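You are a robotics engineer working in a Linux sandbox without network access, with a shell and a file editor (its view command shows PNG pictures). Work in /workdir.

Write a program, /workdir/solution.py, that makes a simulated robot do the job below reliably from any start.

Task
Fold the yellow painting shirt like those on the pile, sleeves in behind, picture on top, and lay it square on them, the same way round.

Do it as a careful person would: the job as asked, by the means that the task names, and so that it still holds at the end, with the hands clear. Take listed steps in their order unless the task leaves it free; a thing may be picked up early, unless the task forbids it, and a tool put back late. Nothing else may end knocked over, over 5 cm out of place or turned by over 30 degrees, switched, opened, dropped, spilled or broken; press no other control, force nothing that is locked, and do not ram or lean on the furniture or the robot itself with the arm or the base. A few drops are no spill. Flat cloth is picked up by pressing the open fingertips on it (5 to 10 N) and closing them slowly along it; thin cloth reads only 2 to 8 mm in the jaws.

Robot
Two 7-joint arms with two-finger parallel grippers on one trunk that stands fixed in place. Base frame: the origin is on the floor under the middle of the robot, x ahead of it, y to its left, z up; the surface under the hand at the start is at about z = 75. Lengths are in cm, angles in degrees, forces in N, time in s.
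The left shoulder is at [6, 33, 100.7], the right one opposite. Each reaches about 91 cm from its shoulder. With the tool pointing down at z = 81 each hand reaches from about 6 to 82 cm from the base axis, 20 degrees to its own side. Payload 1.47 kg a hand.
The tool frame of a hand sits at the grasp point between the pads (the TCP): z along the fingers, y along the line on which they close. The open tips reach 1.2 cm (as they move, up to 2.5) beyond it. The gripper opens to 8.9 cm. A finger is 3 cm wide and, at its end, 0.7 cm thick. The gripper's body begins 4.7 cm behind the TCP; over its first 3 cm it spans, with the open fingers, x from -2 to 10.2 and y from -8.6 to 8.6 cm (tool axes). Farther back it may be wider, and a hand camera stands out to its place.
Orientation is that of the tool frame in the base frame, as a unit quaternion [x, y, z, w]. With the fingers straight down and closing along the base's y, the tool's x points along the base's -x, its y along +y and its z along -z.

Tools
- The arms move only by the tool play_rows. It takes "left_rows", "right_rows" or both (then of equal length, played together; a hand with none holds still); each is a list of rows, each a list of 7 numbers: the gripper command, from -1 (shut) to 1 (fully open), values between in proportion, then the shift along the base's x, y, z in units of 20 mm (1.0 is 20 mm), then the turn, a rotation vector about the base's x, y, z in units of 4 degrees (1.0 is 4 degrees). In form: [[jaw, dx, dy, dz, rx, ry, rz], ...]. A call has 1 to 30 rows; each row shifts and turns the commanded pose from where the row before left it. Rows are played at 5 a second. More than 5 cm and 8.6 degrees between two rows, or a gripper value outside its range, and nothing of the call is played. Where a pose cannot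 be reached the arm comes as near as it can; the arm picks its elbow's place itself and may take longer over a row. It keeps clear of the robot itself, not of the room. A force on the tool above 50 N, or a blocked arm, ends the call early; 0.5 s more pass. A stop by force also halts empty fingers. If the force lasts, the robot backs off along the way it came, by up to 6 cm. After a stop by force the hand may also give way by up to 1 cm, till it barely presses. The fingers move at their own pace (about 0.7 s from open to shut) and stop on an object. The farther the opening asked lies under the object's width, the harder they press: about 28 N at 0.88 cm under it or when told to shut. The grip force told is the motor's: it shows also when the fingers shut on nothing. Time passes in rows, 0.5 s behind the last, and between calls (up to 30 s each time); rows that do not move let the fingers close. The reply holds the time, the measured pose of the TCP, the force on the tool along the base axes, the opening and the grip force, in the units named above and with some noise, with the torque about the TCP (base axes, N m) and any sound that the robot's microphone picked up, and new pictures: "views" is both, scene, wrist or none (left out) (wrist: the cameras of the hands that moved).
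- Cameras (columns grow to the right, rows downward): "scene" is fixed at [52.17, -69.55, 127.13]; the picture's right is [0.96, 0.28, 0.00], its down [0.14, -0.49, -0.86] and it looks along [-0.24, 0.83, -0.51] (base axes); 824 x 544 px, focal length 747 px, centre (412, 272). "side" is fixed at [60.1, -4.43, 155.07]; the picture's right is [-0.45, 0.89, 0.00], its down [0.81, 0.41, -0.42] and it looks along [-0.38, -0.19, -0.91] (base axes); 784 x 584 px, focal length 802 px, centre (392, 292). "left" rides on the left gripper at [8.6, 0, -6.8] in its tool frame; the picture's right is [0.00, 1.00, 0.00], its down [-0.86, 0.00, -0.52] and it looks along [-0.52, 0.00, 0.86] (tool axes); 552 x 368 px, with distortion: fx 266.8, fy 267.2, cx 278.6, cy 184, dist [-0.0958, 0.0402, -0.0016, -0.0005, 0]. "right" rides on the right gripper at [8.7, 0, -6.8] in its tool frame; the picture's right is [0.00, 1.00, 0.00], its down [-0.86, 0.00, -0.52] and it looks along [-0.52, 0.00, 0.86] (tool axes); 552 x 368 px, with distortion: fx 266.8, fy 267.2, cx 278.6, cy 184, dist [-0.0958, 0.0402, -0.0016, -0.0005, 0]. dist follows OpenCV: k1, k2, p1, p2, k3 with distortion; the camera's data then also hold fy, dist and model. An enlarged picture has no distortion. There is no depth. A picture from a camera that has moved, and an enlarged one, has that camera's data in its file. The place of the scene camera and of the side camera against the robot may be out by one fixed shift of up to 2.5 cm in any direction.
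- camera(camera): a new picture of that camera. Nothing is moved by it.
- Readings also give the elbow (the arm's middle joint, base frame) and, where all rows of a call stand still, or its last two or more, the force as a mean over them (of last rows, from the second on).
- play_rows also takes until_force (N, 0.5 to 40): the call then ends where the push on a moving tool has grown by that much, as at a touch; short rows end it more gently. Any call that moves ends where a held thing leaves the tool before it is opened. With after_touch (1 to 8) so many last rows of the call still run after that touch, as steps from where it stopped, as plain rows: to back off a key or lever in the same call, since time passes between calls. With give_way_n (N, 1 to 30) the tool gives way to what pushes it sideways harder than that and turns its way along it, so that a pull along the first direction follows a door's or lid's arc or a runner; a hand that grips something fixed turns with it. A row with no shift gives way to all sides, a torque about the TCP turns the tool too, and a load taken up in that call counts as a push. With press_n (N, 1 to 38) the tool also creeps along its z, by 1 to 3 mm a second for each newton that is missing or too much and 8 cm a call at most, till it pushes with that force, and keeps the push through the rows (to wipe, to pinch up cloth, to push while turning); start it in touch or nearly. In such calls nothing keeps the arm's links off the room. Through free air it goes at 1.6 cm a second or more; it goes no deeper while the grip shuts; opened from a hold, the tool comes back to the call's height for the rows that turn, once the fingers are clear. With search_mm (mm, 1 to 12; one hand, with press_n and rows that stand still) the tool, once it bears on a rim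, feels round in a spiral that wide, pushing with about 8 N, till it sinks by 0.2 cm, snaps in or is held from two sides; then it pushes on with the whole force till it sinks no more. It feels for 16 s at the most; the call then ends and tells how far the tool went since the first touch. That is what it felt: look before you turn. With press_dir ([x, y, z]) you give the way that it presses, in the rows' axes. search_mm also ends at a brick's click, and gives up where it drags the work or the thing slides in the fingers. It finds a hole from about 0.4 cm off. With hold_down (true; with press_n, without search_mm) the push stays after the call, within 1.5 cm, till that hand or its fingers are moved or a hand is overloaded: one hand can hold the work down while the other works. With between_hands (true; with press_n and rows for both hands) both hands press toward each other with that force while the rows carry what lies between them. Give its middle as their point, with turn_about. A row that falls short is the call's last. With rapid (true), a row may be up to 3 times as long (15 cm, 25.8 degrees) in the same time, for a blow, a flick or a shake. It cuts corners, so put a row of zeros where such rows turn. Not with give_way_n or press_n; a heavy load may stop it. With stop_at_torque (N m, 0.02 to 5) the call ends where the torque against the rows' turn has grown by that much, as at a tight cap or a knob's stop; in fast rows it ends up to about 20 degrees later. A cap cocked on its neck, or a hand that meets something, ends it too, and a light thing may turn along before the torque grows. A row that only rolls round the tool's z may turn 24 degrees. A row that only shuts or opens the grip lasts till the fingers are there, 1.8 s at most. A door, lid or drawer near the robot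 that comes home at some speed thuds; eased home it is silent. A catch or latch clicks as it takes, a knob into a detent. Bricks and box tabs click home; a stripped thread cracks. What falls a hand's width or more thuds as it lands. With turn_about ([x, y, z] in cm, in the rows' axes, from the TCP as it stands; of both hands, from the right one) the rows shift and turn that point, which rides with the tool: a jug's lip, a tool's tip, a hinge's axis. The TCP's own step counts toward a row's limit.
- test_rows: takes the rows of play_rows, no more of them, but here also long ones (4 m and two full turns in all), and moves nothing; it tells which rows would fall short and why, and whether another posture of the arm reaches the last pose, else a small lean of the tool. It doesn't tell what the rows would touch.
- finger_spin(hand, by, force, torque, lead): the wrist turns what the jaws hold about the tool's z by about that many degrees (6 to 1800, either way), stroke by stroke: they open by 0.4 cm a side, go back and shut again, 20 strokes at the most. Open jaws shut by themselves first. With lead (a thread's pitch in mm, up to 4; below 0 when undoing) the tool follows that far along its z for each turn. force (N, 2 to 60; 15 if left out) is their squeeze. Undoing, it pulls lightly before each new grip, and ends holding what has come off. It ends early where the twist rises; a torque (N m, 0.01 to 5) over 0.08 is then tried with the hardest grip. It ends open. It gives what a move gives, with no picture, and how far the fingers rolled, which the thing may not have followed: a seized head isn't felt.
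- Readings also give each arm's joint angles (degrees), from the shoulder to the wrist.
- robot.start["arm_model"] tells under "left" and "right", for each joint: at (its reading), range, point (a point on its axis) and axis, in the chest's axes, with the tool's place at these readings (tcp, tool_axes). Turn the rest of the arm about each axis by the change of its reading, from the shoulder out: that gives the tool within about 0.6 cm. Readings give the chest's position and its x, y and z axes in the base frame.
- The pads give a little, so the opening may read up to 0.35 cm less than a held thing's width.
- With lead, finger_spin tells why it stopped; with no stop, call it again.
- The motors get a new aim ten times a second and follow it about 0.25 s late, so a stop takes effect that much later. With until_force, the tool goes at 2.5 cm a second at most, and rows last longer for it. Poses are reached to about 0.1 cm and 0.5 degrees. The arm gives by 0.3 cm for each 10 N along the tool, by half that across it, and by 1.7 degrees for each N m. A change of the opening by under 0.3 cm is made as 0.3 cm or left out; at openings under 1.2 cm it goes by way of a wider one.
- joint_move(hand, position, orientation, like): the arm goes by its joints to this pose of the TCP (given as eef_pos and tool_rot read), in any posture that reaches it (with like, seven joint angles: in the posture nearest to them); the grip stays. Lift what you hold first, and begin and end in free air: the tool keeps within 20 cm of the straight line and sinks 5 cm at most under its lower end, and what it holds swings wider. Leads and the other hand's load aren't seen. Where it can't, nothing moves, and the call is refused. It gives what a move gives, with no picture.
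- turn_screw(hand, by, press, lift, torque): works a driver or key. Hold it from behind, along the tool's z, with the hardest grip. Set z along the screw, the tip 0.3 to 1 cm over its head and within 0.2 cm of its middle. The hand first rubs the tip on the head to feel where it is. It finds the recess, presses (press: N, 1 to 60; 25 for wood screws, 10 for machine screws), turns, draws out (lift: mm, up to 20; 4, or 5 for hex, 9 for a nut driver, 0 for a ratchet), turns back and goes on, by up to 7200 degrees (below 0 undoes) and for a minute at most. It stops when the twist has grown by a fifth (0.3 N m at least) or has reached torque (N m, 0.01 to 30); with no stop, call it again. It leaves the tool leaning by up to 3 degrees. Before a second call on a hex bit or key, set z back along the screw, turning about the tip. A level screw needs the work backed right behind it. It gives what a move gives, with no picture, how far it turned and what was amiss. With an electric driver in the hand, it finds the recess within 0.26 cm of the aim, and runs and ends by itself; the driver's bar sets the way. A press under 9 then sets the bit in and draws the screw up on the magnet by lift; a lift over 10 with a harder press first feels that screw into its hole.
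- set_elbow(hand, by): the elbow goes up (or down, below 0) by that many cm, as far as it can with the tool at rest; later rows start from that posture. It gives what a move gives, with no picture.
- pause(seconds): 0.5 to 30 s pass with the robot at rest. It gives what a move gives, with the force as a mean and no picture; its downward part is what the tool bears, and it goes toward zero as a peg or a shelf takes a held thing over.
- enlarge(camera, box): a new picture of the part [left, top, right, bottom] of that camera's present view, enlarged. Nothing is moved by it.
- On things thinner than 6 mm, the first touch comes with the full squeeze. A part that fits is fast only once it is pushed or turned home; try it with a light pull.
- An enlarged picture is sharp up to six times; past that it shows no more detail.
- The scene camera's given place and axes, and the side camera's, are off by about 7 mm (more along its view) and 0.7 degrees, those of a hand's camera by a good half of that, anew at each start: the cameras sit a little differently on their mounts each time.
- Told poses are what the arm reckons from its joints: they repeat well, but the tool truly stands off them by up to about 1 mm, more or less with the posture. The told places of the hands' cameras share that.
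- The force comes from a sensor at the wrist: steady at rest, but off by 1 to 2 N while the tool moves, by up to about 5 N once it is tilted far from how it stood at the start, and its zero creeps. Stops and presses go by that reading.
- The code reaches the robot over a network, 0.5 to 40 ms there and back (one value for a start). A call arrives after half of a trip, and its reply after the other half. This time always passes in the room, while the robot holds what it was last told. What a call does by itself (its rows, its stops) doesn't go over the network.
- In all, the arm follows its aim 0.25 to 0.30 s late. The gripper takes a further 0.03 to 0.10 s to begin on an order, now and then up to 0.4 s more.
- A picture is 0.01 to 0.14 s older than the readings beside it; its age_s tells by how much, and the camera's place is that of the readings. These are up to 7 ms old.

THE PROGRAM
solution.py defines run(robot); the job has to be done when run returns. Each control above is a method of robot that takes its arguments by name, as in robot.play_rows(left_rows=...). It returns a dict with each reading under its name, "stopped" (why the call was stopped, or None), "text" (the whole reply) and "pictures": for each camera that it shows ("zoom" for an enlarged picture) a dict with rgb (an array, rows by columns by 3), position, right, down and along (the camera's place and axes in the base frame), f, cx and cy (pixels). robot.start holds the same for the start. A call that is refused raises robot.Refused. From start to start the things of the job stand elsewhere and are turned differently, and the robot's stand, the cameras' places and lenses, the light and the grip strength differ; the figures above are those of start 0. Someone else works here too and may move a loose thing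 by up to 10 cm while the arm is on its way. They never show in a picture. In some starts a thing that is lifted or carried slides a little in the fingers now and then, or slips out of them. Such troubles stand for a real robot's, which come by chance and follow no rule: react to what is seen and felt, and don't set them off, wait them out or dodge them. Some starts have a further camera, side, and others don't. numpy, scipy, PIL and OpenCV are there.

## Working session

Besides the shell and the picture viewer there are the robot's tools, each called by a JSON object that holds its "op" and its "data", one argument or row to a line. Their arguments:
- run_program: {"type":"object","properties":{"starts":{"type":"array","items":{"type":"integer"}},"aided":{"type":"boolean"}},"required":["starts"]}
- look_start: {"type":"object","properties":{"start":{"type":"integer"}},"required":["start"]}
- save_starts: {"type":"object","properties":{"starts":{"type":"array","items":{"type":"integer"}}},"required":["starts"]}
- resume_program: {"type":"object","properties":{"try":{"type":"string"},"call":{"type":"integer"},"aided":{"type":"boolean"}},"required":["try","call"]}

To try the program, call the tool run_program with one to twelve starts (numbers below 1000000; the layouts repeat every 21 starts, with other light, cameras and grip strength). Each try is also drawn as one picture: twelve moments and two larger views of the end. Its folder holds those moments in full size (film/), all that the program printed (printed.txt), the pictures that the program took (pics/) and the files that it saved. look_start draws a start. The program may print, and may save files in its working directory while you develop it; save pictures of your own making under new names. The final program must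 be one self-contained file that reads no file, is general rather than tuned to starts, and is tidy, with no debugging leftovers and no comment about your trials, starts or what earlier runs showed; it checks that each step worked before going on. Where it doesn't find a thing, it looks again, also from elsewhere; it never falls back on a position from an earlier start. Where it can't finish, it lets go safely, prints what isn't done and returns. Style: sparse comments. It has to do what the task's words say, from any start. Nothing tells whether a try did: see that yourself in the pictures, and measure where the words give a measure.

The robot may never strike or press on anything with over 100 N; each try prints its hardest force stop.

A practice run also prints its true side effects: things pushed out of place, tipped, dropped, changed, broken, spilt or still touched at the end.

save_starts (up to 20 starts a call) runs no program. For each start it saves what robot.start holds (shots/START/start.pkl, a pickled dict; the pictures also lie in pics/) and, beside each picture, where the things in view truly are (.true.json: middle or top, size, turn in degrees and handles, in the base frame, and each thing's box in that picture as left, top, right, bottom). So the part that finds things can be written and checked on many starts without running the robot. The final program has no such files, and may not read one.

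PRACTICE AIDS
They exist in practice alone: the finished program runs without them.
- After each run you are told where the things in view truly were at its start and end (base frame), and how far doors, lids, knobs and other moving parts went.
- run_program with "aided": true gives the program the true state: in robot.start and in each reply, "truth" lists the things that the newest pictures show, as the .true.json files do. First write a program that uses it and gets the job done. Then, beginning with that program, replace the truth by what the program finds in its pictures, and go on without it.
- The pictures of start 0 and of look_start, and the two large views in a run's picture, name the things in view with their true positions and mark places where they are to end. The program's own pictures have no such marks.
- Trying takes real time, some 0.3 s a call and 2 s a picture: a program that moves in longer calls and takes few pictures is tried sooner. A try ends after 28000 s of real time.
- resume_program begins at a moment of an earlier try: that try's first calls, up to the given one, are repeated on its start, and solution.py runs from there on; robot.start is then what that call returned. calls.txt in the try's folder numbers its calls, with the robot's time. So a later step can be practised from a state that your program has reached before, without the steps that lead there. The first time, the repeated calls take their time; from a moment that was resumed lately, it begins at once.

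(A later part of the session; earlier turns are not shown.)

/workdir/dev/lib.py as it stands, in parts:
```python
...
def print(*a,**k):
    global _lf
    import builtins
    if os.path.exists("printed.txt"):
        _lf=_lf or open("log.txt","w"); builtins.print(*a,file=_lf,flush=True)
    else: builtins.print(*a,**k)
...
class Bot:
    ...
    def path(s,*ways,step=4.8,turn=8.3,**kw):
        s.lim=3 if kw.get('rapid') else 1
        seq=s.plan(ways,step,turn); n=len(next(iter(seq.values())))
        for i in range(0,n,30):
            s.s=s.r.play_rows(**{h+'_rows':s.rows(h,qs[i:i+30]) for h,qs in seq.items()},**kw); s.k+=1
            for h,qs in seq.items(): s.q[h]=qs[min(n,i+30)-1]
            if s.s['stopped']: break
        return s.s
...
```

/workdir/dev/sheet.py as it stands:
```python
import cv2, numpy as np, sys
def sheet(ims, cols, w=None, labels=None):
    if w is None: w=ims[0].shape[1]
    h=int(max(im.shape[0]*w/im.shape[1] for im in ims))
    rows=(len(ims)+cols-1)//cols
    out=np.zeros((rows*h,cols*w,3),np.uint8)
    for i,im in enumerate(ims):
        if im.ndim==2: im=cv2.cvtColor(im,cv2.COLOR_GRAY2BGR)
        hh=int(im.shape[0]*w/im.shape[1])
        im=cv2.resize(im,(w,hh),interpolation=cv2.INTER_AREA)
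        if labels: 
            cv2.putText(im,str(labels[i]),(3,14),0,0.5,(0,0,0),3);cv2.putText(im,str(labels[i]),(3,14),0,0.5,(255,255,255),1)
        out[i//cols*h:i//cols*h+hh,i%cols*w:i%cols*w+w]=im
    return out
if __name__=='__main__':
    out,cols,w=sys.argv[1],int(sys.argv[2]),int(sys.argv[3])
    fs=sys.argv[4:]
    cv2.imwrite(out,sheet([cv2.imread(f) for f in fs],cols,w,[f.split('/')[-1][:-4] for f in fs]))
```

View /workdir/pics/b.png

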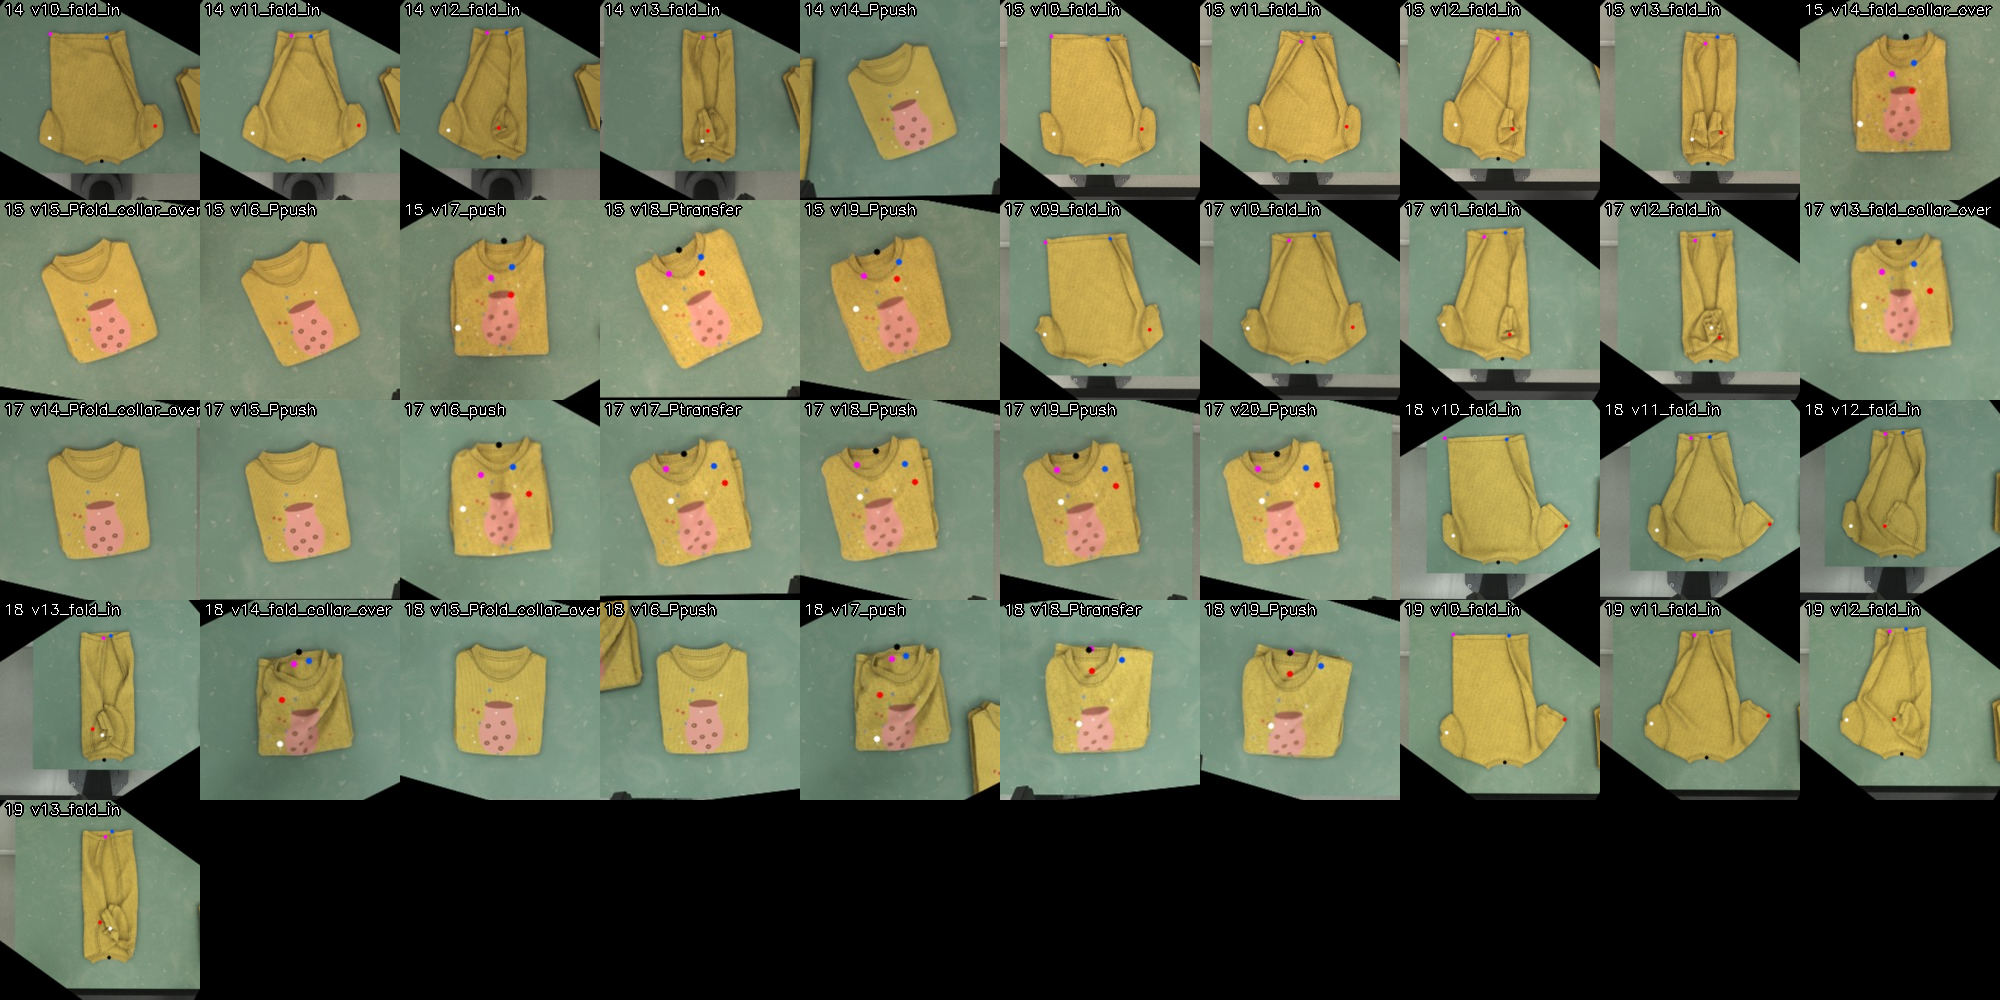

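View /workdir/pics/a.png

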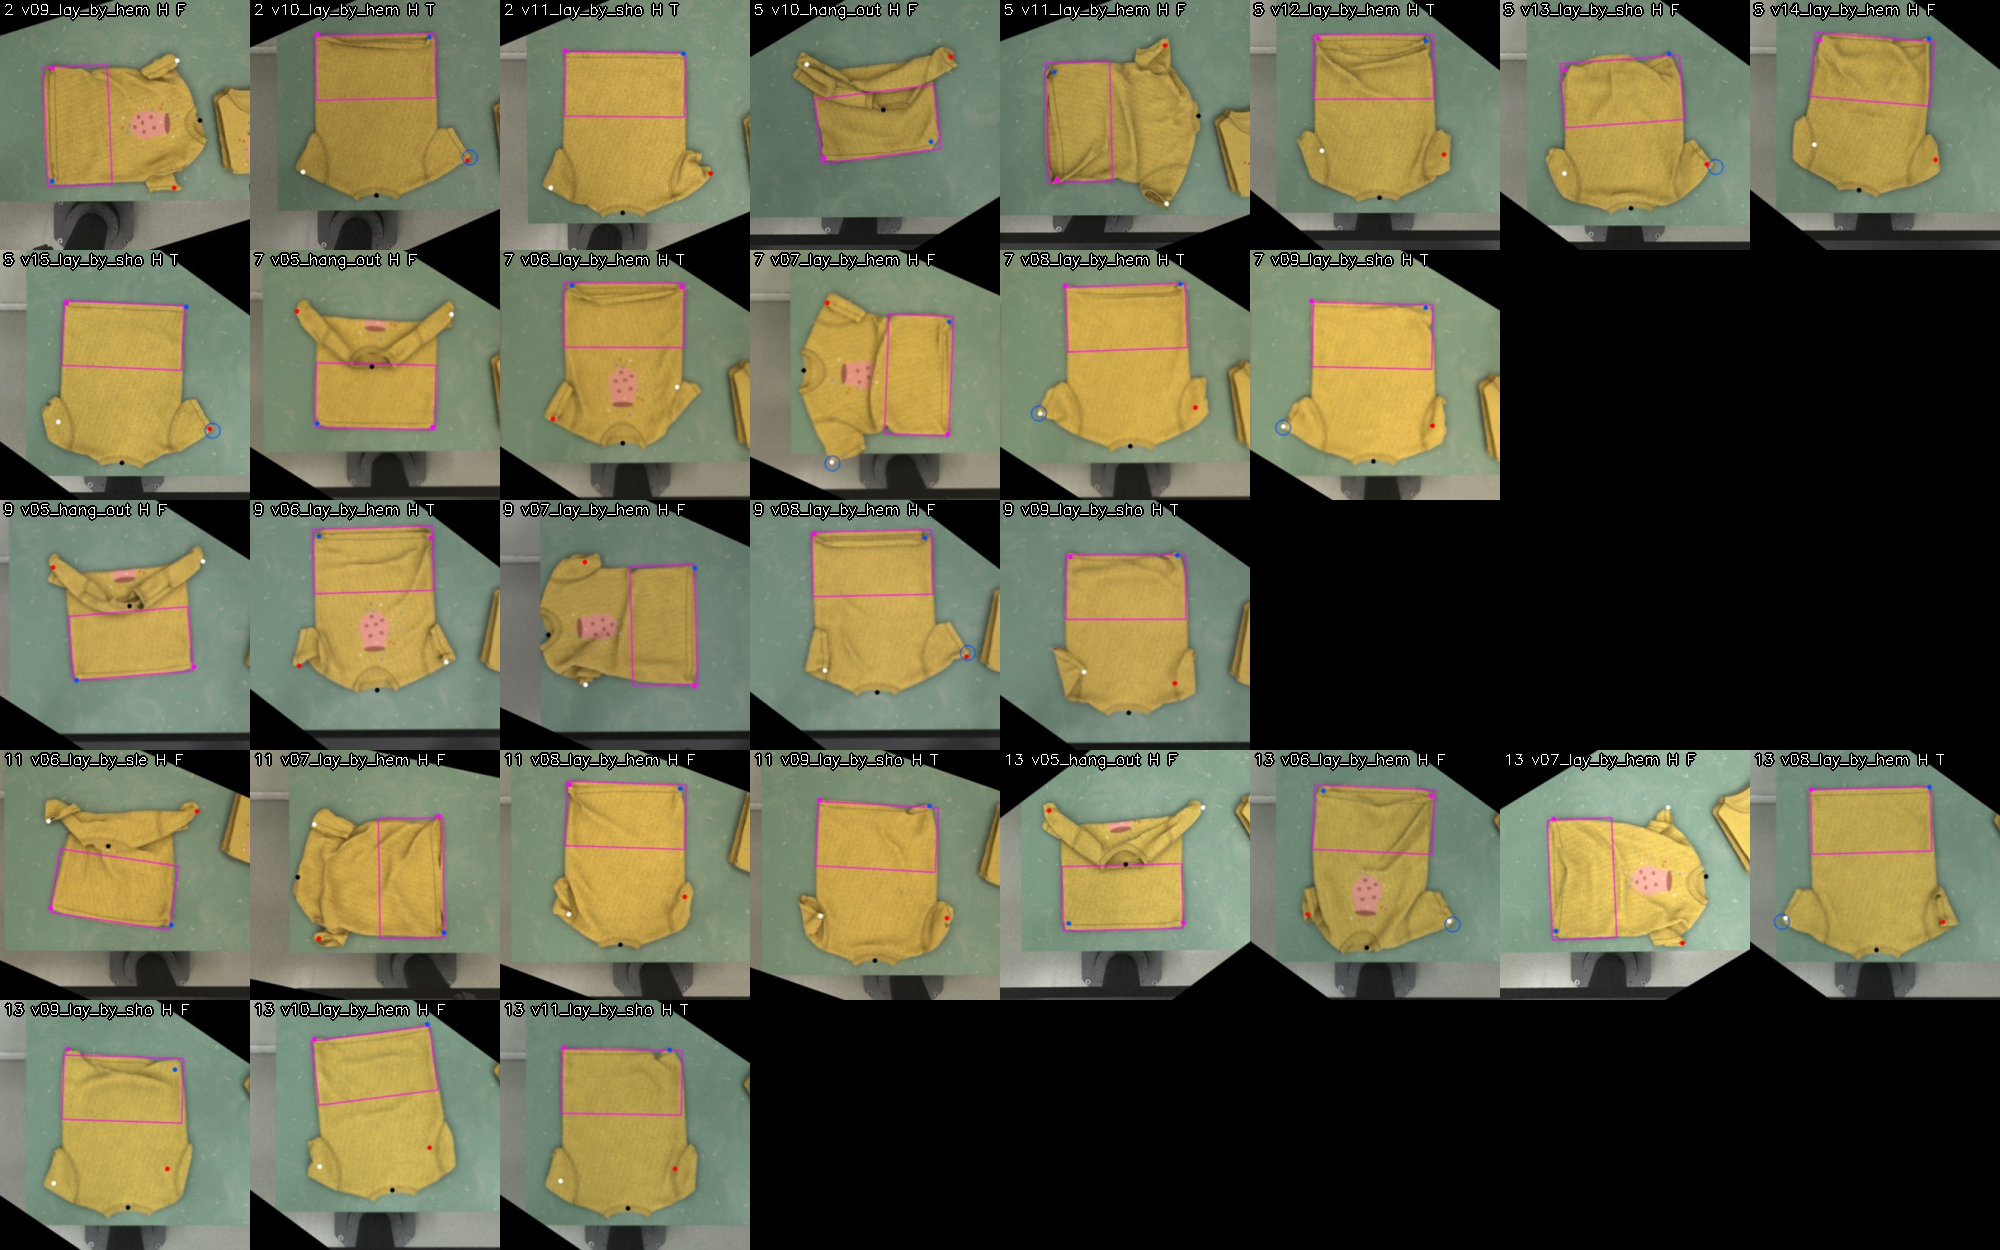

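```bash
cd /workdir; ls runs/022_start2/film; cat runs/022_start15/printed.txt | tail -5; for s in 2 5 7 9 11 13 14 15 17 18 19; do echo "== $s"; grep -E "STRIP|<< find_folded" runs/022_start$s/log.txt | cut -c1-200; grep -E "^LOOK" runs/022_start$s/log.txt | tail -1 | cut -c1-330; done
```

```text
00_0s.png
01_17s.png
02_35s.png
03_64s.png
04_85s.png
05_107s.png
06_130s.png
07_158s.png
08_190s.png
09_237s.png
10_283s.png
11_326s.png
== 2
STRIP 2:-8.9/9.1 6:-8.7/9.5 10:-8.7/9.5 14:-8.7/9.3 18:-8.7/9.1 22:-8.4/9.0 26:-8.2/8.8 30:-8.2/9.0 34:-8.2/9.0 38:-8.2/8.8 u -0.3 42.9
<< find_folded F([66.5 -9.3],-10,[22.1 20.5]) F([ 53.3 -51.8],9,[22.2 18.3]) []
<< find_folded F([66.6 -9.3],-10,[22.1 20.5]) F([ 49.4 -33.3],18,[22.1 18.2]) [([49.6, -33.4, 78.1], 17.0), ([50.5, -32.8, 76.0], 17.0)]
LOOK v21_Ppush call 143 corners=[[41.8,-42.8,80.5],[43.8,-61.0,80.2],[62.5,-60.0,80.5],[61.2,-39.9,81.3]] top_z=82.6 own_corners=[[62.4,-44.8,80.1],[60.3,-54.4,79.7],[55.3,-45.6,81.7],[50.7,-45.3,80.1]] lies_open=0.29 neck=[62.9,-48.9,79.5]
== 5
STRIP 2:-8.0/8.4 6:-8.3/8.4 10:-8.7/7.9 14:-8.9/7.9 18:-8.9/7.9 22:-8.9/7.9 26:-8.5/8.1 30:-8.4/8.4 34:-8.2/8.6 38:-8.0/8.8 u -0.4 43.1
<< find_folded F([64.5  1.6],6,[22.7 18.2]) F([ 41.9 -52.1],13,[22.6 18.6]) [([41.9, -52.3, 78.1], 13.0), ([42.9, -51.0, 76.0], 11.0)]
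<< find_folded F([64.6  1.6],6,[22.8 18.3]) F([ 38.6 -40.7],18,[22.6 18.5]) [([38.6, -40.9, 78.1], 16.0), ([39.7, -40.2, 76.0], 16.0)]
LOOK v24_Ptransfer call 169 corners=[[27.4,-35.8,81.3],[32.3,-52.3,79.7],[52.2,-46.7,80.5],[47.2,-30.6,81.6]] top_z=82.7 own_corners=[[45.3,-38.2,80.3],[48.8,-42.0,79.8],[40.2,-35.9,81.6],[36.7,-38.4,80.0]] lies_open=0.27 neck=[49.6,-38.6,79.2]
== 7
STRIP 2:-8.6/8.2 6:-8.9/8.5 10:-9.1/8.5 14:-8.9/8.7 18:-8.8/8.8 22:-8.8/9.0 26:-8.3/8.9 30:-8.3/8.9 34:-8.5/8.9 38:-8.4/9.0 u -0.1 42.7
<< find_folded F([65.9  4.3],-9,[22.1 20.1]) F([ 45.2 -35.1],8,[22.6 18.5]) [([45.2, -34.8, 78.1], 7.0), ([46.4, -33.9, 76.0], 5.0)]
LOOK v16_Ptransfer call 112 corners=[[35.3,-26.6,80.1],[36.7,-44.9,80.1],[55.5,-45.0,80.3],[54.7,-23.9,80.6]] top_z=82.7 own_corners=[[53.0,-33.1,80.9],[54.3,-39.3,80.5],[47.7,-39.1,80.1],[46.1,-30.1,81.0]] lies_open=0.29 neck=[56.0,-34.6,79.4]
== 9
STRIP 2:-9.1/9.1 6:-8.7/10.1 10:-8.8/10.0 14:-9.0/9.0 18:-9.2/7.8 22:-9.1/7.5 26:-8.9/6.9 30:-8.9/7.1 34:-8.8/7.6 38:-8.4/8.6 u 0.1 42.2
<< find_folded F([63.9  0.3],1,[22.9 21.6]) F([ 45.  -37.3],-11,[22.4 18.5]) [([44.8, -38.0, 78.1], -12.0), ([45.8, -38.1, 76.0], -15.0)]
<< find_folded F([63.9  0.3],3,[22.8 21.6]) F([ 45.7 -29.9],0,[22.4 18.2]) [([45.6, -30.5, 78.1], -1.0), ([46.5, -30.6, 76.0], -3.0)]
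LOOK v21_Ppush call 138 corners=[[33.1,-42.1,79.7],[54.6,-44.8,80.4],[58.0,-27.8,79.9],[37.6,-23.3,79.7]] top_z=82.2 own_corners=[[53.3,-32.3,79.8],[46.7,-47.0,76.2],[47.7,-39.9,79.6],[49.7,-38.0,79.8]] lies_open=0.33 neck=[57.0,-36.0,79.1]
== 11
STRIP 2:-8.1/8.5 6:-8.7/8.5 10:-8.9/8.1 14:-9.1/7.5 18:-9.1/7.3 22:-8.9/7.1 26:-8.7/7.3 30:-8.3/8.1 34:-8.1/8.1 38:-7.9/7.9 u -0.5 43.1
<< find_folded F([62.4 16. ],4,[20.3 20.6]) F([ 62.7 -22.8],-15,[22.2 18.3]) []
<< find_folded F([62.4 16. ],3,[20.4 20.3]) F([ 62.6 -13. ],12,[22.  18.3]) []
LOOK v19_Ppush call 132 corners=[[52.5,-26.7,80.1],[71.1,-32.1,80.4],[75.5,-15.5,78.4],[54.8,-9.6,80.1]] top_z=83.2 own_corners=[[73.7,-19.7,80.3],[71.0,-27.9,79.6],[65.0,-19.0,80.9],[61.5,-20.3,79.6]] lies_open=0.28 neck=[73.0,-22.3,80.4]
== 13
STRIP 2:-8.3/8.7 6:-8.8/9.0 10:-8.9/9.5 14:-8.8/9.2 18:-8.9/9.1 22:-8.8/8.8 26:-8.5/8.5 30:-8.2/8.4 34:-8.3/8.3 38:-8.2/8.4 u -0.1 43.6
<< find_folded F([61.3  0.1],0,[21.6 20.2]) F([ 62.1 -42.6],31,[22.2 18.4]) [([62.3, -43.4, 78.1], 30.0), ([62.9, -42.9, 76.0], 28.0)]
<< find_folded F([61.3  0.2],0,[21.4 20.2]) F([ 54.6 -31.3],35,[22.1 18.3]) [([55.0, -31.9, 78.1], 34.0), ([55.6, -31.6, 76.0], 33.0)]
LOOK v23_Ppush call 154 corners=[[49.4,-37.5,80.2],[59.2,-52.7,80.0],[74.9,-44.9,79.4],[66.0,-26.3,78.3]] top_z=83.0 own_corners=[[68.1,-29.5,77.9],[75.0,-42.7,79.3],[63.1,-43.8,79.6],[57.0,-36.6,80.7]] lies_open=0.28 neck=[70.2,-34.8,79.8]
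== 14
STRIP 2:-7.8/8.4 6:-8.0/8.8 10:-8.1/8.7 14:-8.1/9.1 18:-8.1/9.3 22:-8.1/9.3 26:-7.9/9.3 30:-8.0/9.4 34:-8.2/9.4 38:-7.8/9.2 u -0.7 43.2
LOOK v14_Ppush call 105 corners=[[35.1,-7.9,68.5],[72.1,-12.1,75.5],[73.7,3.6,76.2],[36.6,7.5,70.6]] top_z=78.3 own_corners=[[71.0,-3.2,76.7],[71.2,-7.1,75.6],[40.1,-0.7,76.2],[36.7,1.4,77.0]] lies_open=0.44 neck=[37.9,0.2,67.1]
== 15
STRIP 2:-7.8/8.8 6:-8.1/9.1 10:-8.4/9.2 14:-8.5/9.2 18:-8.3/9.3 22:-8.2/9.4 26:-8.1/9.2 30:-7.9/9.1 34:-7.8/9.0 38:-7.7/9.2 u 0.2 43.9
<< find_folded F([63.7 -0.2],3,[23.9 19.4]) F([ 54.7 -41.2],20,[22.6 18.7]) []
<< find_folded F([63.8 -0.2],3,[23.9 19.4]) F([ 51.2 -32.9],24,[22.6 18.6]) []
LOOK v19_Ppush call 128 corners=[[41.7,-35.4,80.3],[48.1,-51.8,79.2],[67.6,-46.6,80.0],[61.7,-28.6,81.0]] top_z=83.2 own_corners=[[60.1,-34.4,80.8],[62.8,-41.3,80.2],[59.5,-41.0,80.0],[53.5,-32.8,80.4]] lies_open=0.3 neck=[64.8,-37.0,79.3]
== 17
STRIP 2:-7.9/9.5 6:-7.8/9.2 10:-7.9/9.6 14:-8.1/9.4 18:-8.3/9.5 22:-8.4/9.5 26:-8.4/9.5 30:-8.6/9.3 34:-9.1/9.2 38:-8.8/9.1 u -0.3 43.7
<< find_folded F([64.   1.6],6,[22.9 20.5]) F([ 48.5 -42.7],9,[22.8 18.7]) [([48.2, -43.4, 78.1], 8.0), ([49.4, -42.4, 76.0], 5.0)]
<< find_folded F([64.   1.5],5,[22.9 20.6]) F([ 46.6 -32.6],11,[22.6 18.7]) [([46.5, -33.3, 78.1], 10.0), ([47.5, -32.4, 76.0], 9.0)]
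LOOK v20_Ppush call 130 corners=[[36.5,-32.7,79.2],[39.4,-50.8,80.9],[59.9,-46.8,81.5],[55.8,-28.9,79.7]] top_z=82.7 own_corners=[[55.6,-34.4,80.1],[55.8,-43.9,80.2],[52.3,-46.1,80.0],[49.2,-35.1,81.0]] lies_open=0.29 neck=[58.5,-38.1,79.3]
== 18
STRIP 2:-8.1/8.1 6:-8.3/9.1 10:-8.3/9.1 14:-8.1/8.9 18:-8.0/9.4 22:-7.8/9.4 26:-7.8/9.6 30:-7.8/9.6 34:-7.8/9.4 38:-7.5/9.5 u -0.4 42.5
<< find_folded F([62.2 -4.5],9,[20.5 19.4]) F([ 50.  -45.8],-2,[22.2 18.1]) []
<< find_folded F([62.2 -4.5],9,[20.5 19.4]) F([ 50.4 -28.4],2,[21.9 18.3]) [([50.7, -27.9, 78.1], 2.0), ([51.8, -27.6, 76.0], 2.0)]
LOOK v19_Ppush call 128 corners=[[40.6,-53.3,79.6],[59.4,-54.6,79.7],[61.8,-37.2,80.4],[40.2,-34.9,80.2]] top_z=83.1 own_corners=[[59.9,-44.5,80.1],[57.0,-50.4,81.4],[55.5,-44.3,80.3],[45.1,-40.5,80.5]] lies_open=0.28 neck=[59.6,-44.2,80.4]
== 19
STRIP 2:-7.9/8.3 6:-8.1/8.7 10:-8.1/9.5 14:-8.2/9.8 18:-8.2/10.0 22:-8.0/10.0 26:-7.9/9.8 30:-7.7/9.7 34:-7.9/9.5 38:-7.7/8.9 u -0.3 43.4
LOOK v13_fold_in call 93 corners=[[29.2,7.4,75.5],[29.2,-7.6,75.6],[71.8,-8.1,75.6],[71.0,8.1,75.6]] top_z=79.4 own_corners=[[68.8,0.6,76.7],[70.5,-1.6,76.2],[40.6,2.5,75.8],[38.6,-0.9,77.9]] lies_open=0.5 neck=[29.0,-0.6,75.2]
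```

```bash
cd /workdir; python3 - <<'E'
import sys,glob; sys.path.insert(0,'dev')
from sheet import *
ims=[];L=[]
for s in (2,5,7,13,15,17,11,18):
    f=sorted(glob.glob(f'runs/022_start{s}/p*.jpg'))[-1]
    ims.append(cv2.imread(f));L.append(str(s))
print(ims[0].shape)
cv2.imwrite('pics/a.png',sheet(ims,4,500,L))
print(cv2.imread('runs/022_start15/film.png').shape, cv2.imread('runs/022_start15/film/'+sorted(__import__('os').listdir('runs/022_start15/film'))[-1]).shape)
E
```

```text
(372, 552, 3)
(1000, 1280, 3) (400, 640, 3)
```

View /workdir/pics/a.png

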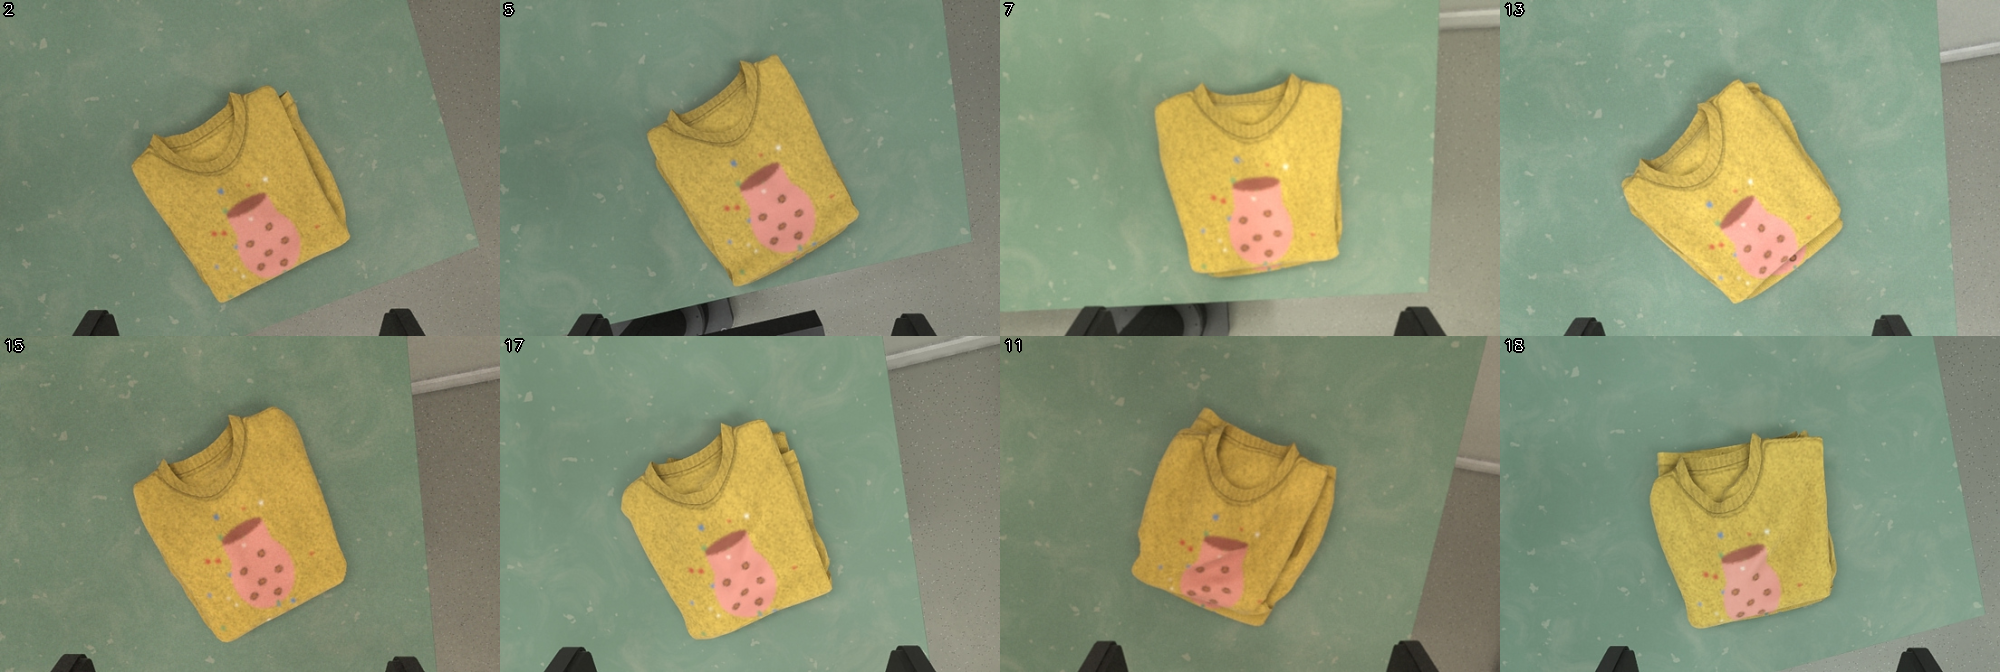

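View /workdir/runs/022_start15/film.png

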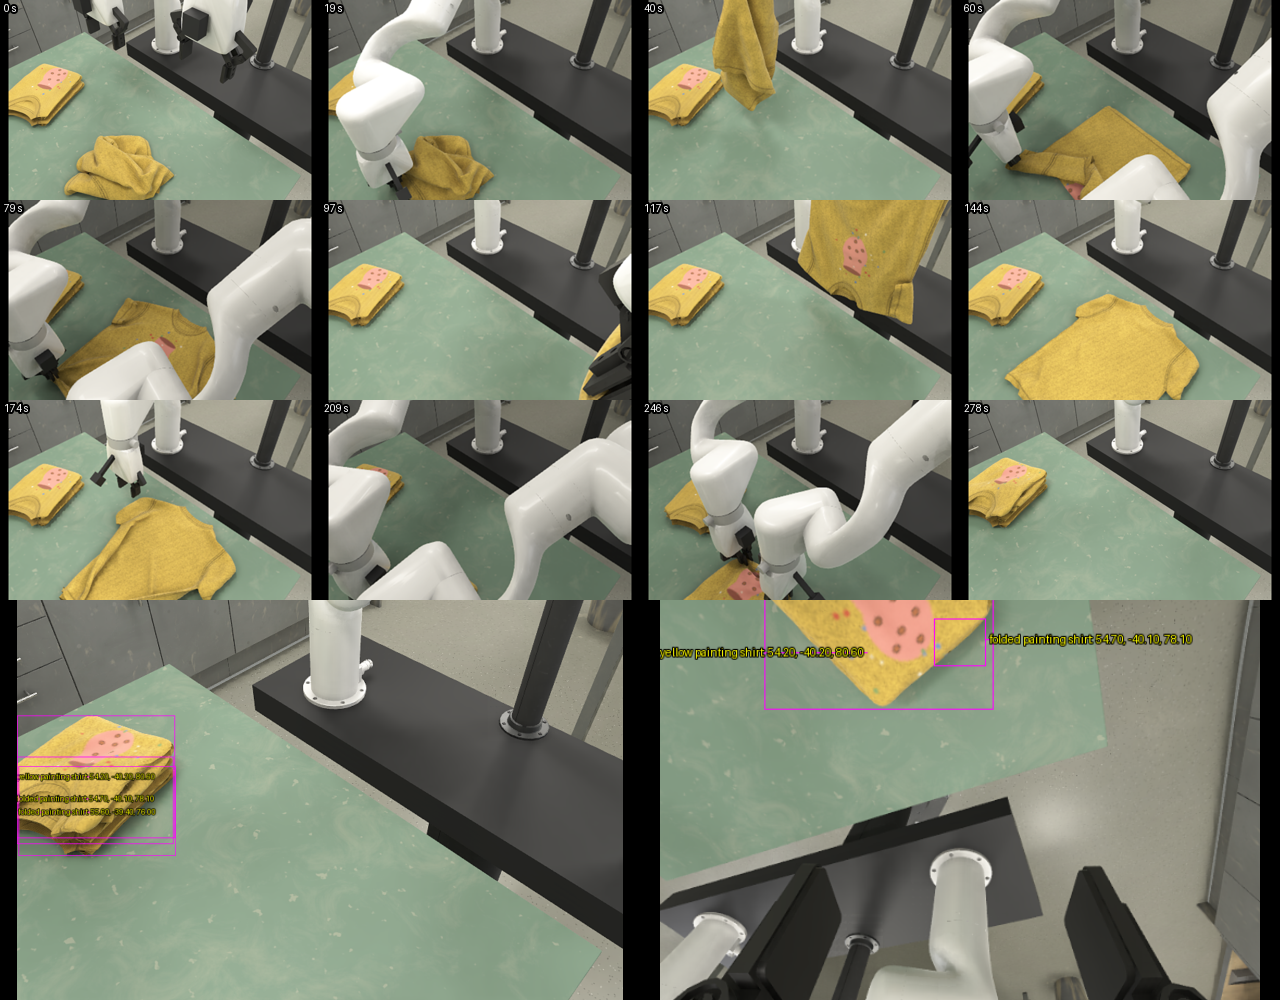

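```bash
cd /workdir; for s in 2 7 11 18 14 19; do echo "== $s"; awk '/STRIP/{p=1} /find_folded/{if(p&&c++>0)p=0} />> let_go/{p=0} p' runs/022_start$s/log.txt | grep -vE "^>> fold_collar|^>> find" | sed -E 's/ J\[[^]]*\]//g; s/ R=[0-9]+//' | cut -c1-260 | head -12; done; head -12 dev/f[1-6].py | cut -c1-150 | head -70
```

```text
== 2
STRIP 2:-8.9/9.1 6:-8.7/9.5 10:-8.7/9.5 14:-8.7/9.3 18:-8.7/9.1 22:-8.4/9.0 26:-8.2/8.8 30:-8.2/9.0 34:-8.2/9.0 38:-8.2/8.8 u -0.3 42.9
>> pinch call 110 ((44.2,{right:{p:[ 40.6 -16.1  75. ],az:-90.1,lean:[-0. -0.]},left:{p:[40.5 -3.8 75.4],az:74.9,lean:[ -3.9 -14.5]}},{right:([ 40.6 -16.1],[ 1. -0.]),left:([40.6 -3.3],[ 1. -0.])}))
#111 fly t=252.5(+3.6,8r) |l [38.5 -2.5 84.7] e=0.2 F[ 0.2 -0.2 -0.8] w=4.62 |r [ 38.3 -15.9  84.5] e=0.2 F[0.3 0.1 0.2] w=4.56 
#112 pinch t=253.7(+1.2,3r) |l [38.5 -2.5 78.4] e=0.1 F[ 0.5 -0.4 -0.6] w=4.62 |r [ 38.3 -15.9  78. ] e=0.1 F[-0.2 -0.2  0. ] w=4.56 
#113 pinch t=255.8(+2.1,8r) |l [40.6 -3.4 78.1] e=0.4 F[-1.5  0.3  6.9] w=0.24 |r [ 40.6 -15.8  77.8] e=0.2 F[-1.5  0.6  6.7] w=0.37 
#114 haul t=258.1(+2.3,6r) |l [31.8 -3.3 80.1] e=0.5 F[ 0.3 -0.4 -1. ] w=0.2 |r [ 31.9 -15.9  80. ] e=0.3 F[0.5 0.2 0.1] w=0.27 
#115 haul t=262.1(+4.0,17r) |l [71.  -3.1 80.1] e=0.0 F[ 0.3  0.  -1.3] w=0.2 |r [ 71.3 -16.   79.8] e=0.1 F[0.1 0.7 0.3] w=0.27 
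#116 release t=264.3(+2.2,7r) |l [75.4 -2.9 89.6] e=0.1 F[ 0.4  0.3 -0.7] w=2.58 |r [ 75.7 -16.1  89.5] e=0.1 F[ 0.3  0.3 -0.5] w=2.58 
#117 fly t=267.6(+3.3,10r) |l [ 38.   44.9 111.4] e=0.1 F[ 0.1 -0.1 -0.2] w=2.58 |r [ 57.9 -11.5 111.4] e=0.1 F[ 0.1  1.  -1. ] w=8.87 
LOOK v16_fold_collar_over call 118 corners=[[54.8,-16.5,76.7],[75.3,-18.4,77.0],[77.9,-1.8,77.3],[58.1,2.1,76.1]] top_z=78.8 own_corners=[[75.0,-7.2,75.9],[72.1,-13.4,75.8],[68.7,-4.1,77.1],[63.4,-2.5,75.7]] lies_open=0.29 neck=[76.9,-10.1,75.2]
== 7
STRIP 2:-8.6/8.2 6:-8.9/8.5 10:-9.1/8.5 14:-8.9/8.7 18:-8.8/8.8 22:-8.8/9.0 26:-8.3/8.9 30:-8.3/8.9 34:-8.5/8.9 38:-8.4/9.0 u -0.1 42.7
>> pinch call 93 ((37.5,{right:{p:[36.6 -3.4 75. ],az:-90.5,lean:[-0. -0.]},left:{p:[36.6  9.3 75.4],az:89.5,lean:[ -0.1 -15. ]}},{right:([36.6 -3.4],[ 1. -0.]),left:([36.6  9.8],[ 1. -0.])}))
#94 fly t=202.3(+2.7,8r) |l [34.2 10.  84.7] e=0.1 F[ 0.  -0.4  0.3] w=4.56 |r [34.2 -3.5 84.4] e=0.1 F[-0.3  0.   0. ] w=4.64 
#95 pinch t=203.5(+1.2,3r) |l [34.3  9.9 78.4] e=0.1 F[ 0.2 -0.7  0.2] w=4.56 |r [34.2 -3.5 78. ] e=0.0 F[-0.2  0.1  0.2] w=4.64 
#96 pinch t=205.6(+2.1,8r) |l [36.6  9.7 78. ] e=0.4 F[-1.4  0.2  7.3] w=0.23 |r [36.5 -3.3 77.8] e=0.3 F[-2.1 -0.1  7.8] w=0.27 
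#97 haul t=206.9(+1.3,4r) |l [32.1  9.8 80.3] e=0.3 F[-0.1 -0.4 -0.1] w=0.23 |r [32.  -3.4 80. ] e=0.4 F[-0.5 -0.1 -0.1] w=0.23 
#98 haul t=211.7(+4.8,17r) |l [71.5 10.1 80.3] e=0.1 F[ 0.1 -0.5 -0.1] w=0.23 |r [71.2 -3.3 79.8] e=0.1 F[-0.3  0.   0. ] w=0.23 
#99 release t=214.6(+2.9,7r) |l [75.9 10.1 89.6] e=0.3 F[ 0.3 -0.6  0.1] w=2.61 |r [75.5 -3.5 89.3] e=0.1 F[-0.2 -0.2 -0.4] w=2.61 
#100 fly t=217.7(+3.1,9r) |l [ 58.1   5.9 111.5] e=0.1 F[-0.2 -0.4 -0.2] w=8.89 |r [ 38.1 -45.  111.5] e=0.1 F[-0.4  0.2  0. ] w=2.61 
LOOK v14_fold_collar_over call 101 corners=[[53.6,-2.3,76.0],[73.8,-5.0,75.3],[77.6,12.6,76.3],[58.2,15.8,75.6]] top_z=79.2 own_corners=[[72.6,4.3,76.5],[72.1,-0.1,76.1],[64.4,-0.7,76.0],[64.8,10.3,76.7]] lies_open=0.29 neck=[75.5,3.2,77.5]
== 11
STRIP 2:-8.1/8.5 6:-8.7/8.5 10:-8.9/8.1 14:-9.1/7.5 18:-9.1/7.3 22:-8.9/7.1 26:-8.7/7.3 30:-8.3/8.1 34:-8.1/8.1 38:-7.9/7.9 u -0.5 43.1
>> pinch call 95 ((44.2,{right:{p:[35.4 11.  75.4],az:-74.9,lean:[-3.9 14.5]},left:{p:[35.5 22.4 75. ],az:90.1,lean:[-0.  0.]}},{right:([35.5 10.4],[1. 0.]),left:([35.5 22.4],[1. 0.])}))
#96 fly t=205.1(+3.0,9r) |l [33.1 22.4 84.5] e=0.1 F[ 0.  -0.1  0. ] w=4.6 |r [33.4  9.7 84.8] e=0.1 F[-0.4  0.2  0.3] w=4.72 
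#97 pinch t=206.4(+1.3,3r) |l [33.2 22.4 78.1] e=0.1 F[ 0.  -0.1  0.6] w=4.6 |r [33.4  9.7 78.4] e=0.0 F[-0.2  0.2  0.6] w=4.72 
#98 pinch t=208.6(+2.2,8r) |l [35.6 22.3 77.8] e=0.3 F[-1.8  0.5  7.4] w=0.23 |r [35.5 10.6 78.2] e=0.4 F[-1.8  0.1  7.2] w=0.4 
#99 haul t=209.9(+1.3,4r) |l [31.5 22.3 80.2] e=0.3 F[ 0.  -0.5  0. ] w=0.29 |r [31.5 10.4 80.3] e=0.4 F[-0.5  0.1  0.4] w=0.36 
#100 haul t=214.0(+4.1,17r) |l [70.9 22.4 79.9] e=0.1 F[-0.1 -0.5 -0.5] w=0.29 |r [70.3 10.  80. ] e=0.0 F[0.  0.1 1.5] w=0.36 
#101 release t=216.1(+2.1,7r) |l [75.4 22.5 89.6] e=0.2 F[-0.2 -0.1  0.2] w=2.56 |r [74.7  9.7 89.4] e=0.1 F[-0.2 -0.1  0.6] w=2.56 
#102 fly t=219.2(+3.1,11r) |l [ 57.7  18.1 111.4] e=0.1 F[ 0.4  0.2 -0.2] w=8.88 |r [ 38.  -44.9 111.4] e=0.1 F[-0.4  0.5  0.6] w=2.56 
LOOK v14_fold_collar_over call 103 corners=[[52.0,25.1,77.2],[53.8,7.4,76.7],[71.5,7.1,76.1],[72.4,24.0,75.2]] top_z=79.9 own_corners=[[70.8,18.8,75.9],[68.7,14.1,75.5],[62.2,17.7,77.0],[59.0,16.2,75.5]] lies_open=0.26 neck=[69.4,15.8,77.8]
== 18
STRIP 2:-8.1/8.1 6:-8.3/9.1 10:-8.3/9.1 14:-8.1/8.9 18:-8.0/9.4 22:-7.8/9.4 26:-7.8/9.6 30:-7.8/9.6 34:-7.8/9.4 38:-7.5/9.5 u -0.4 42.5
>> pinch call 93 ((39.4,{right:{p:[ 36.9 -11.4  75.2],az:-90.3,lean:[0. 8.]},left:{p:[36.1  1.4 75. ],az:74.7,lean:[0. 0.]}},{right:([ 36.9 -11.7],[ 1. -0.]),left:([36.1  1.4],[ 1. -0.])}))
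#94 fly t=203.8(+3.1,8r) |l [33.9  2.1 84.4] e=0.1 F[-0.2  0.  -0.4] w=4.6 |r [ 34.5 -11.4  84.7] e=0.3 F[-0.4 -0.2  0.1] w=4.56 
#95 pinch t=205.0(+1.2,3r) |l [33.9  2.1 78.1] e=0.0 F[-0.3  0.1  0.3] w=4.6 |r [ 34.5 -11.4  78.1] e=0.1 F[-0.5  0.   0.3] w=4.56 
#96 pinch t=207.1(+2.1,8r) |l [36.   1.4 77.9] e=0.2 F[-1.3  0.4  6.7] w=0.27 |r [ 36.9 -11.3  78. ] e=0.2 F[-2.  -0.8  8.6] w=0.31 
#97 haul t=208.5(+1.4,4r) |l [31.9  1.5 80. ] e=0.4 F[-0.1  0.  -0.6] w=0.23 |r [ 32.6 -11.4  80.2] e=0.4 F[-0.5  0.   0.2] w=0.31 
#98 haul t=213.2(+4.7,17r) |l [70.9  1.9 80. ] e=0.2 F[-0.2 -0.4 -0.1] w=0.23 |r [ 70.2 -11.2  80.1] e=0.1 F[-0.7  0.1  0.8] w=0.31 
#99 release t=216.0(+2.8,7r) |l [75.2  2.  89.5] e=0.0 F[-0.1 -0.3 -0.3] w=2.61 |r [ 74.7 -11.3  89.5] e=0.2 F[-0.6 -0.1  0.3] w=2.61 
#100 fly t=219.1(+3.1,9r) |l [ 38.   45.  111.3] e=0.1 F[-0.2  0.1 -0.1] w=2.61 |r [ 58.1  -7.  111.5] e=0.1 F[-0.7 -0.3  0.2] w=8.89 
LOOK v14_fold_collar_over call 101 corners=[[51.9,3.9,76.4],[54.0,-14.4,76.5],[72.3,-11.7,77.8],[71.5,4.8,75.6]] top_z=79.9 own_corners=[[70.2,-3.3,76.5],[70.8,-6.2,76.4],[63.1,-0.9,76.7],[54.2,-0.4,77.5]] lies_open=0.25 neck=[72.6,-4.3,77.3]
== 14
STRIP 2:-7.8/8.4 6:-8.0/8.8 10:-8.1/8.7 14:-8.1/9.1 18:-8.1/9.3 22:-8.1/9.3 26:-7.9/9.3 30:-8.0/9.4 34:-8.2/9.4 38:-7.8/9.2 u -0.7 43.2
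>> pinch call 93 ((37.5,{right:{p:[46.5 -6.4 75. ],az:-89.7,lean:[ 0. -0.]},left:{p:[45.9  6.3 75.4],az:90.3,lean:[  0.1 -15. ]}},{right:([46.5 -6.4],[1. 0.]),left:([45.9  6.8],[1. 0.])}))
#94 fly t=203.0(+2.4,8r) |l [43.5  6.9 84.8] e=0.1 F[-0.1  0.1  0.2] w=4.56 |r [44.2 -6.4 84.5] e=0.0 F[-0.2  0.1  0.1] w=4.6 
#95 pinch t=204.1(+1.1,3r) |l [43.6  6.9 78.5] e=0.1 F[-0.1  0.1  0.1] w=4.56 |r [44.2 -6.4 78.1] e=0.0 F[-0.3  0.3  0.5] w=4.6 
#96 pinch t=206.3(+2.2,8r) |l [45.9  6.5 78.1] e=0.5 F[-1.5 -0.2  6.7] w=0.17 |r [46.6 -6.3 77.9] e=0.2 F[-2.   0.5  7.7] w=0.27 
#97 haul t=209.5(+3.2,9r) |l [31.3  6.6 80.4] e=0.3 F[ 0.   0.1 -0.1] w=0.08 |r [32.  -6.5 80.1] e=0.4 F[0.4 0.2 0. ] w=0.23 
!! TROUBLE fold_collar_over the cloth slipped from the fingers
== 19
STRIP 2:-7.9/8.3 6:-8.1/8.7 10:-8.1/9.5 14:-8.2/9.8 18:-8.2/10.0 22:-8.0/10.0 26:-7.9/9.8 30:-7.7/9.7 34:-7.9/9.5 38:-7.7/8.9 u -0.3 43.4
>> pinch call 93 ((51.0,{right:{p:[31.1 -7.  75. ],az:-74.6,lean:[ 0. -0.]},left:{p:[30.5  5.2 75.4],az:75.4,lean:[ -3.8 -14.5]}},{right:([31.1 -7. ],[1. 0.]),left:([30.7  5.8],[1. 0.])}))
#94 fly t=202.5(+3.7,8r) |l [28.5  6.4 84.9] e=0.1 F[ 0.1 -0.1  0. ] w=4.6 |r [28.9 -7.6 84.5] e=0.1 F[ 0.  -0.1 -0.2] w=4.64 
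#95 pinch t=203.6(+1.1,3r) |l [28.5  6.4 78.3] e=0.0 F[ 0.   0.  -0.1] w=4.6 |r [28.9 -7.6 78.1] e=0.1 F[ 0.  -0.2 -0.1] w=4.64 
#96 pinch t=205.8(+2.2,8r) |l [30.7  5.6 78.1] e=0.3 F[-1.8  0.2  7. ] w=0.23 |r [31.1 -6.9 77.8] e=0.3 F[-1.4 -0.2  6. ] w=0.0 
!! TROUBLE pinch the fingers did not catch the cloth
==> dev/f1.py <==

class Job:
    def __init__(self, robot):
        self.arms = Arms(robot); self.robot = robot; self.nv = 0; self.arms.picture('right')
        self.pile = dict(centre=[48.8, -54.3, 78.1], yaw=-96.0)
    def look(self, where, height=55, box=(126, 20, 426, 220), half=30, z=0.4):
        a = self.arms
        h = 'left' if where[1] > 0 else 'right'
        a.move({h: viewing_pose(h, where, height), OTHER[h]: parked(OTHER[h])})
        v = View(a.picture(h, box), where, TABLE + z)
        t = self.robot.shirt(); self.nv += 1
        draw(v, f'v{self.nv:02d}', [], t['own_corners'] + [t['neck']] if t else [], where, half)

==> dev/f2.py <==

HEM = 31.6
class Frame:
    def __init__(self, origin, along):
        self.origin, self.u = np.asarray(origin, float), unit(along)
        self.v = left_of(self.u)
    def world(self, points):
        return self.origin + np.asarray(points, float) @ [self.u, self.v]
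    def local(self, points):
        return (np.asarray(points, float) - self.origin) @ np.transpose([self.u, self.v])
def settle(frame, outline):
    for _ in range(3):

==> dev/f3.py <==

HEM = 31.6
class Frame:
    def __init__(self, origin, along):
        self.origin, self.u = np.asarray(origin, float), unit(along)
        self.v = left_of(self.u)
    def world(self, points):
        return self.origin + np.asarray(points, float) @ [self.u, self.v]
    def local(self, points):
        return (np.asarray(points, float) - self.origin) @ np.transpose([self.u, self.v])
def settle(frame, outline):
    for _ in range(3):

==> dev/f4.py <==

@guarded
def run(robot):
    j = Job(robot); a = j.arms
    f = Frame([29.3, -9.8], [1, -0.01]); u = f.u
    D = 3.5
    G = np.array([[41.8 - D, 7.2], [41.2 - D, -8.4]])
    hs = j.pinch([(f.world(g), -u) for g in G], w=D + 1.2, rows=5, slack=20)
    line = 43.5 - 23.3
    j.arc(hs, f.world(G * [-1, 1] + [2 * line + 1.5, 0]), [2.0, 2.0], n=18, rise=0.33, brush=4)
    c = j.look(f.world([10, 0]), 45, (126, 20, 426, 220), z=1.5); p = f.local(c); log('pack', p.min(0), p.max(0))
    e = p[(p[:, 0] > 14) & (p[:, 0] < 18)]

==> dev/f5.py <==

def eye(hand, at, target):
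    d = np.subtract(target, at); az = bearing(d); pitch = np.degrees(np.arctan2(np.hypot(*d[:2]), -d[2]))
    lean = heading(az) * (pitch + CAMERA_TILT - 12)
    return dict(p=at - orientation(az, *lean).apply(CAMERA_AT), az=az, lean=lean, w=FULL_OPEN)
@guarded
def run(robot):
    j = Job(robot); a = j.arms
    log(robot.start['text'][:1500])
    for azl, azr, ll, lr in [(90, -90, 0, 0), (90, -90, -10, -10), (0, 0, 0, 0), (-90, -90, 0, 0), (60, -60, 0, 0), (-90, 90, 15, 15)]:
        P = {'left': dict(p=np.array([48, 6., 92]), az=azl, lean=heading(azl) * ll), 'right': dict(p=np.array([48, -24., 92]), az=azr, lean=heading(az
        a.move({h: dict(P[h], w=4.5) for h in HANDS})
```

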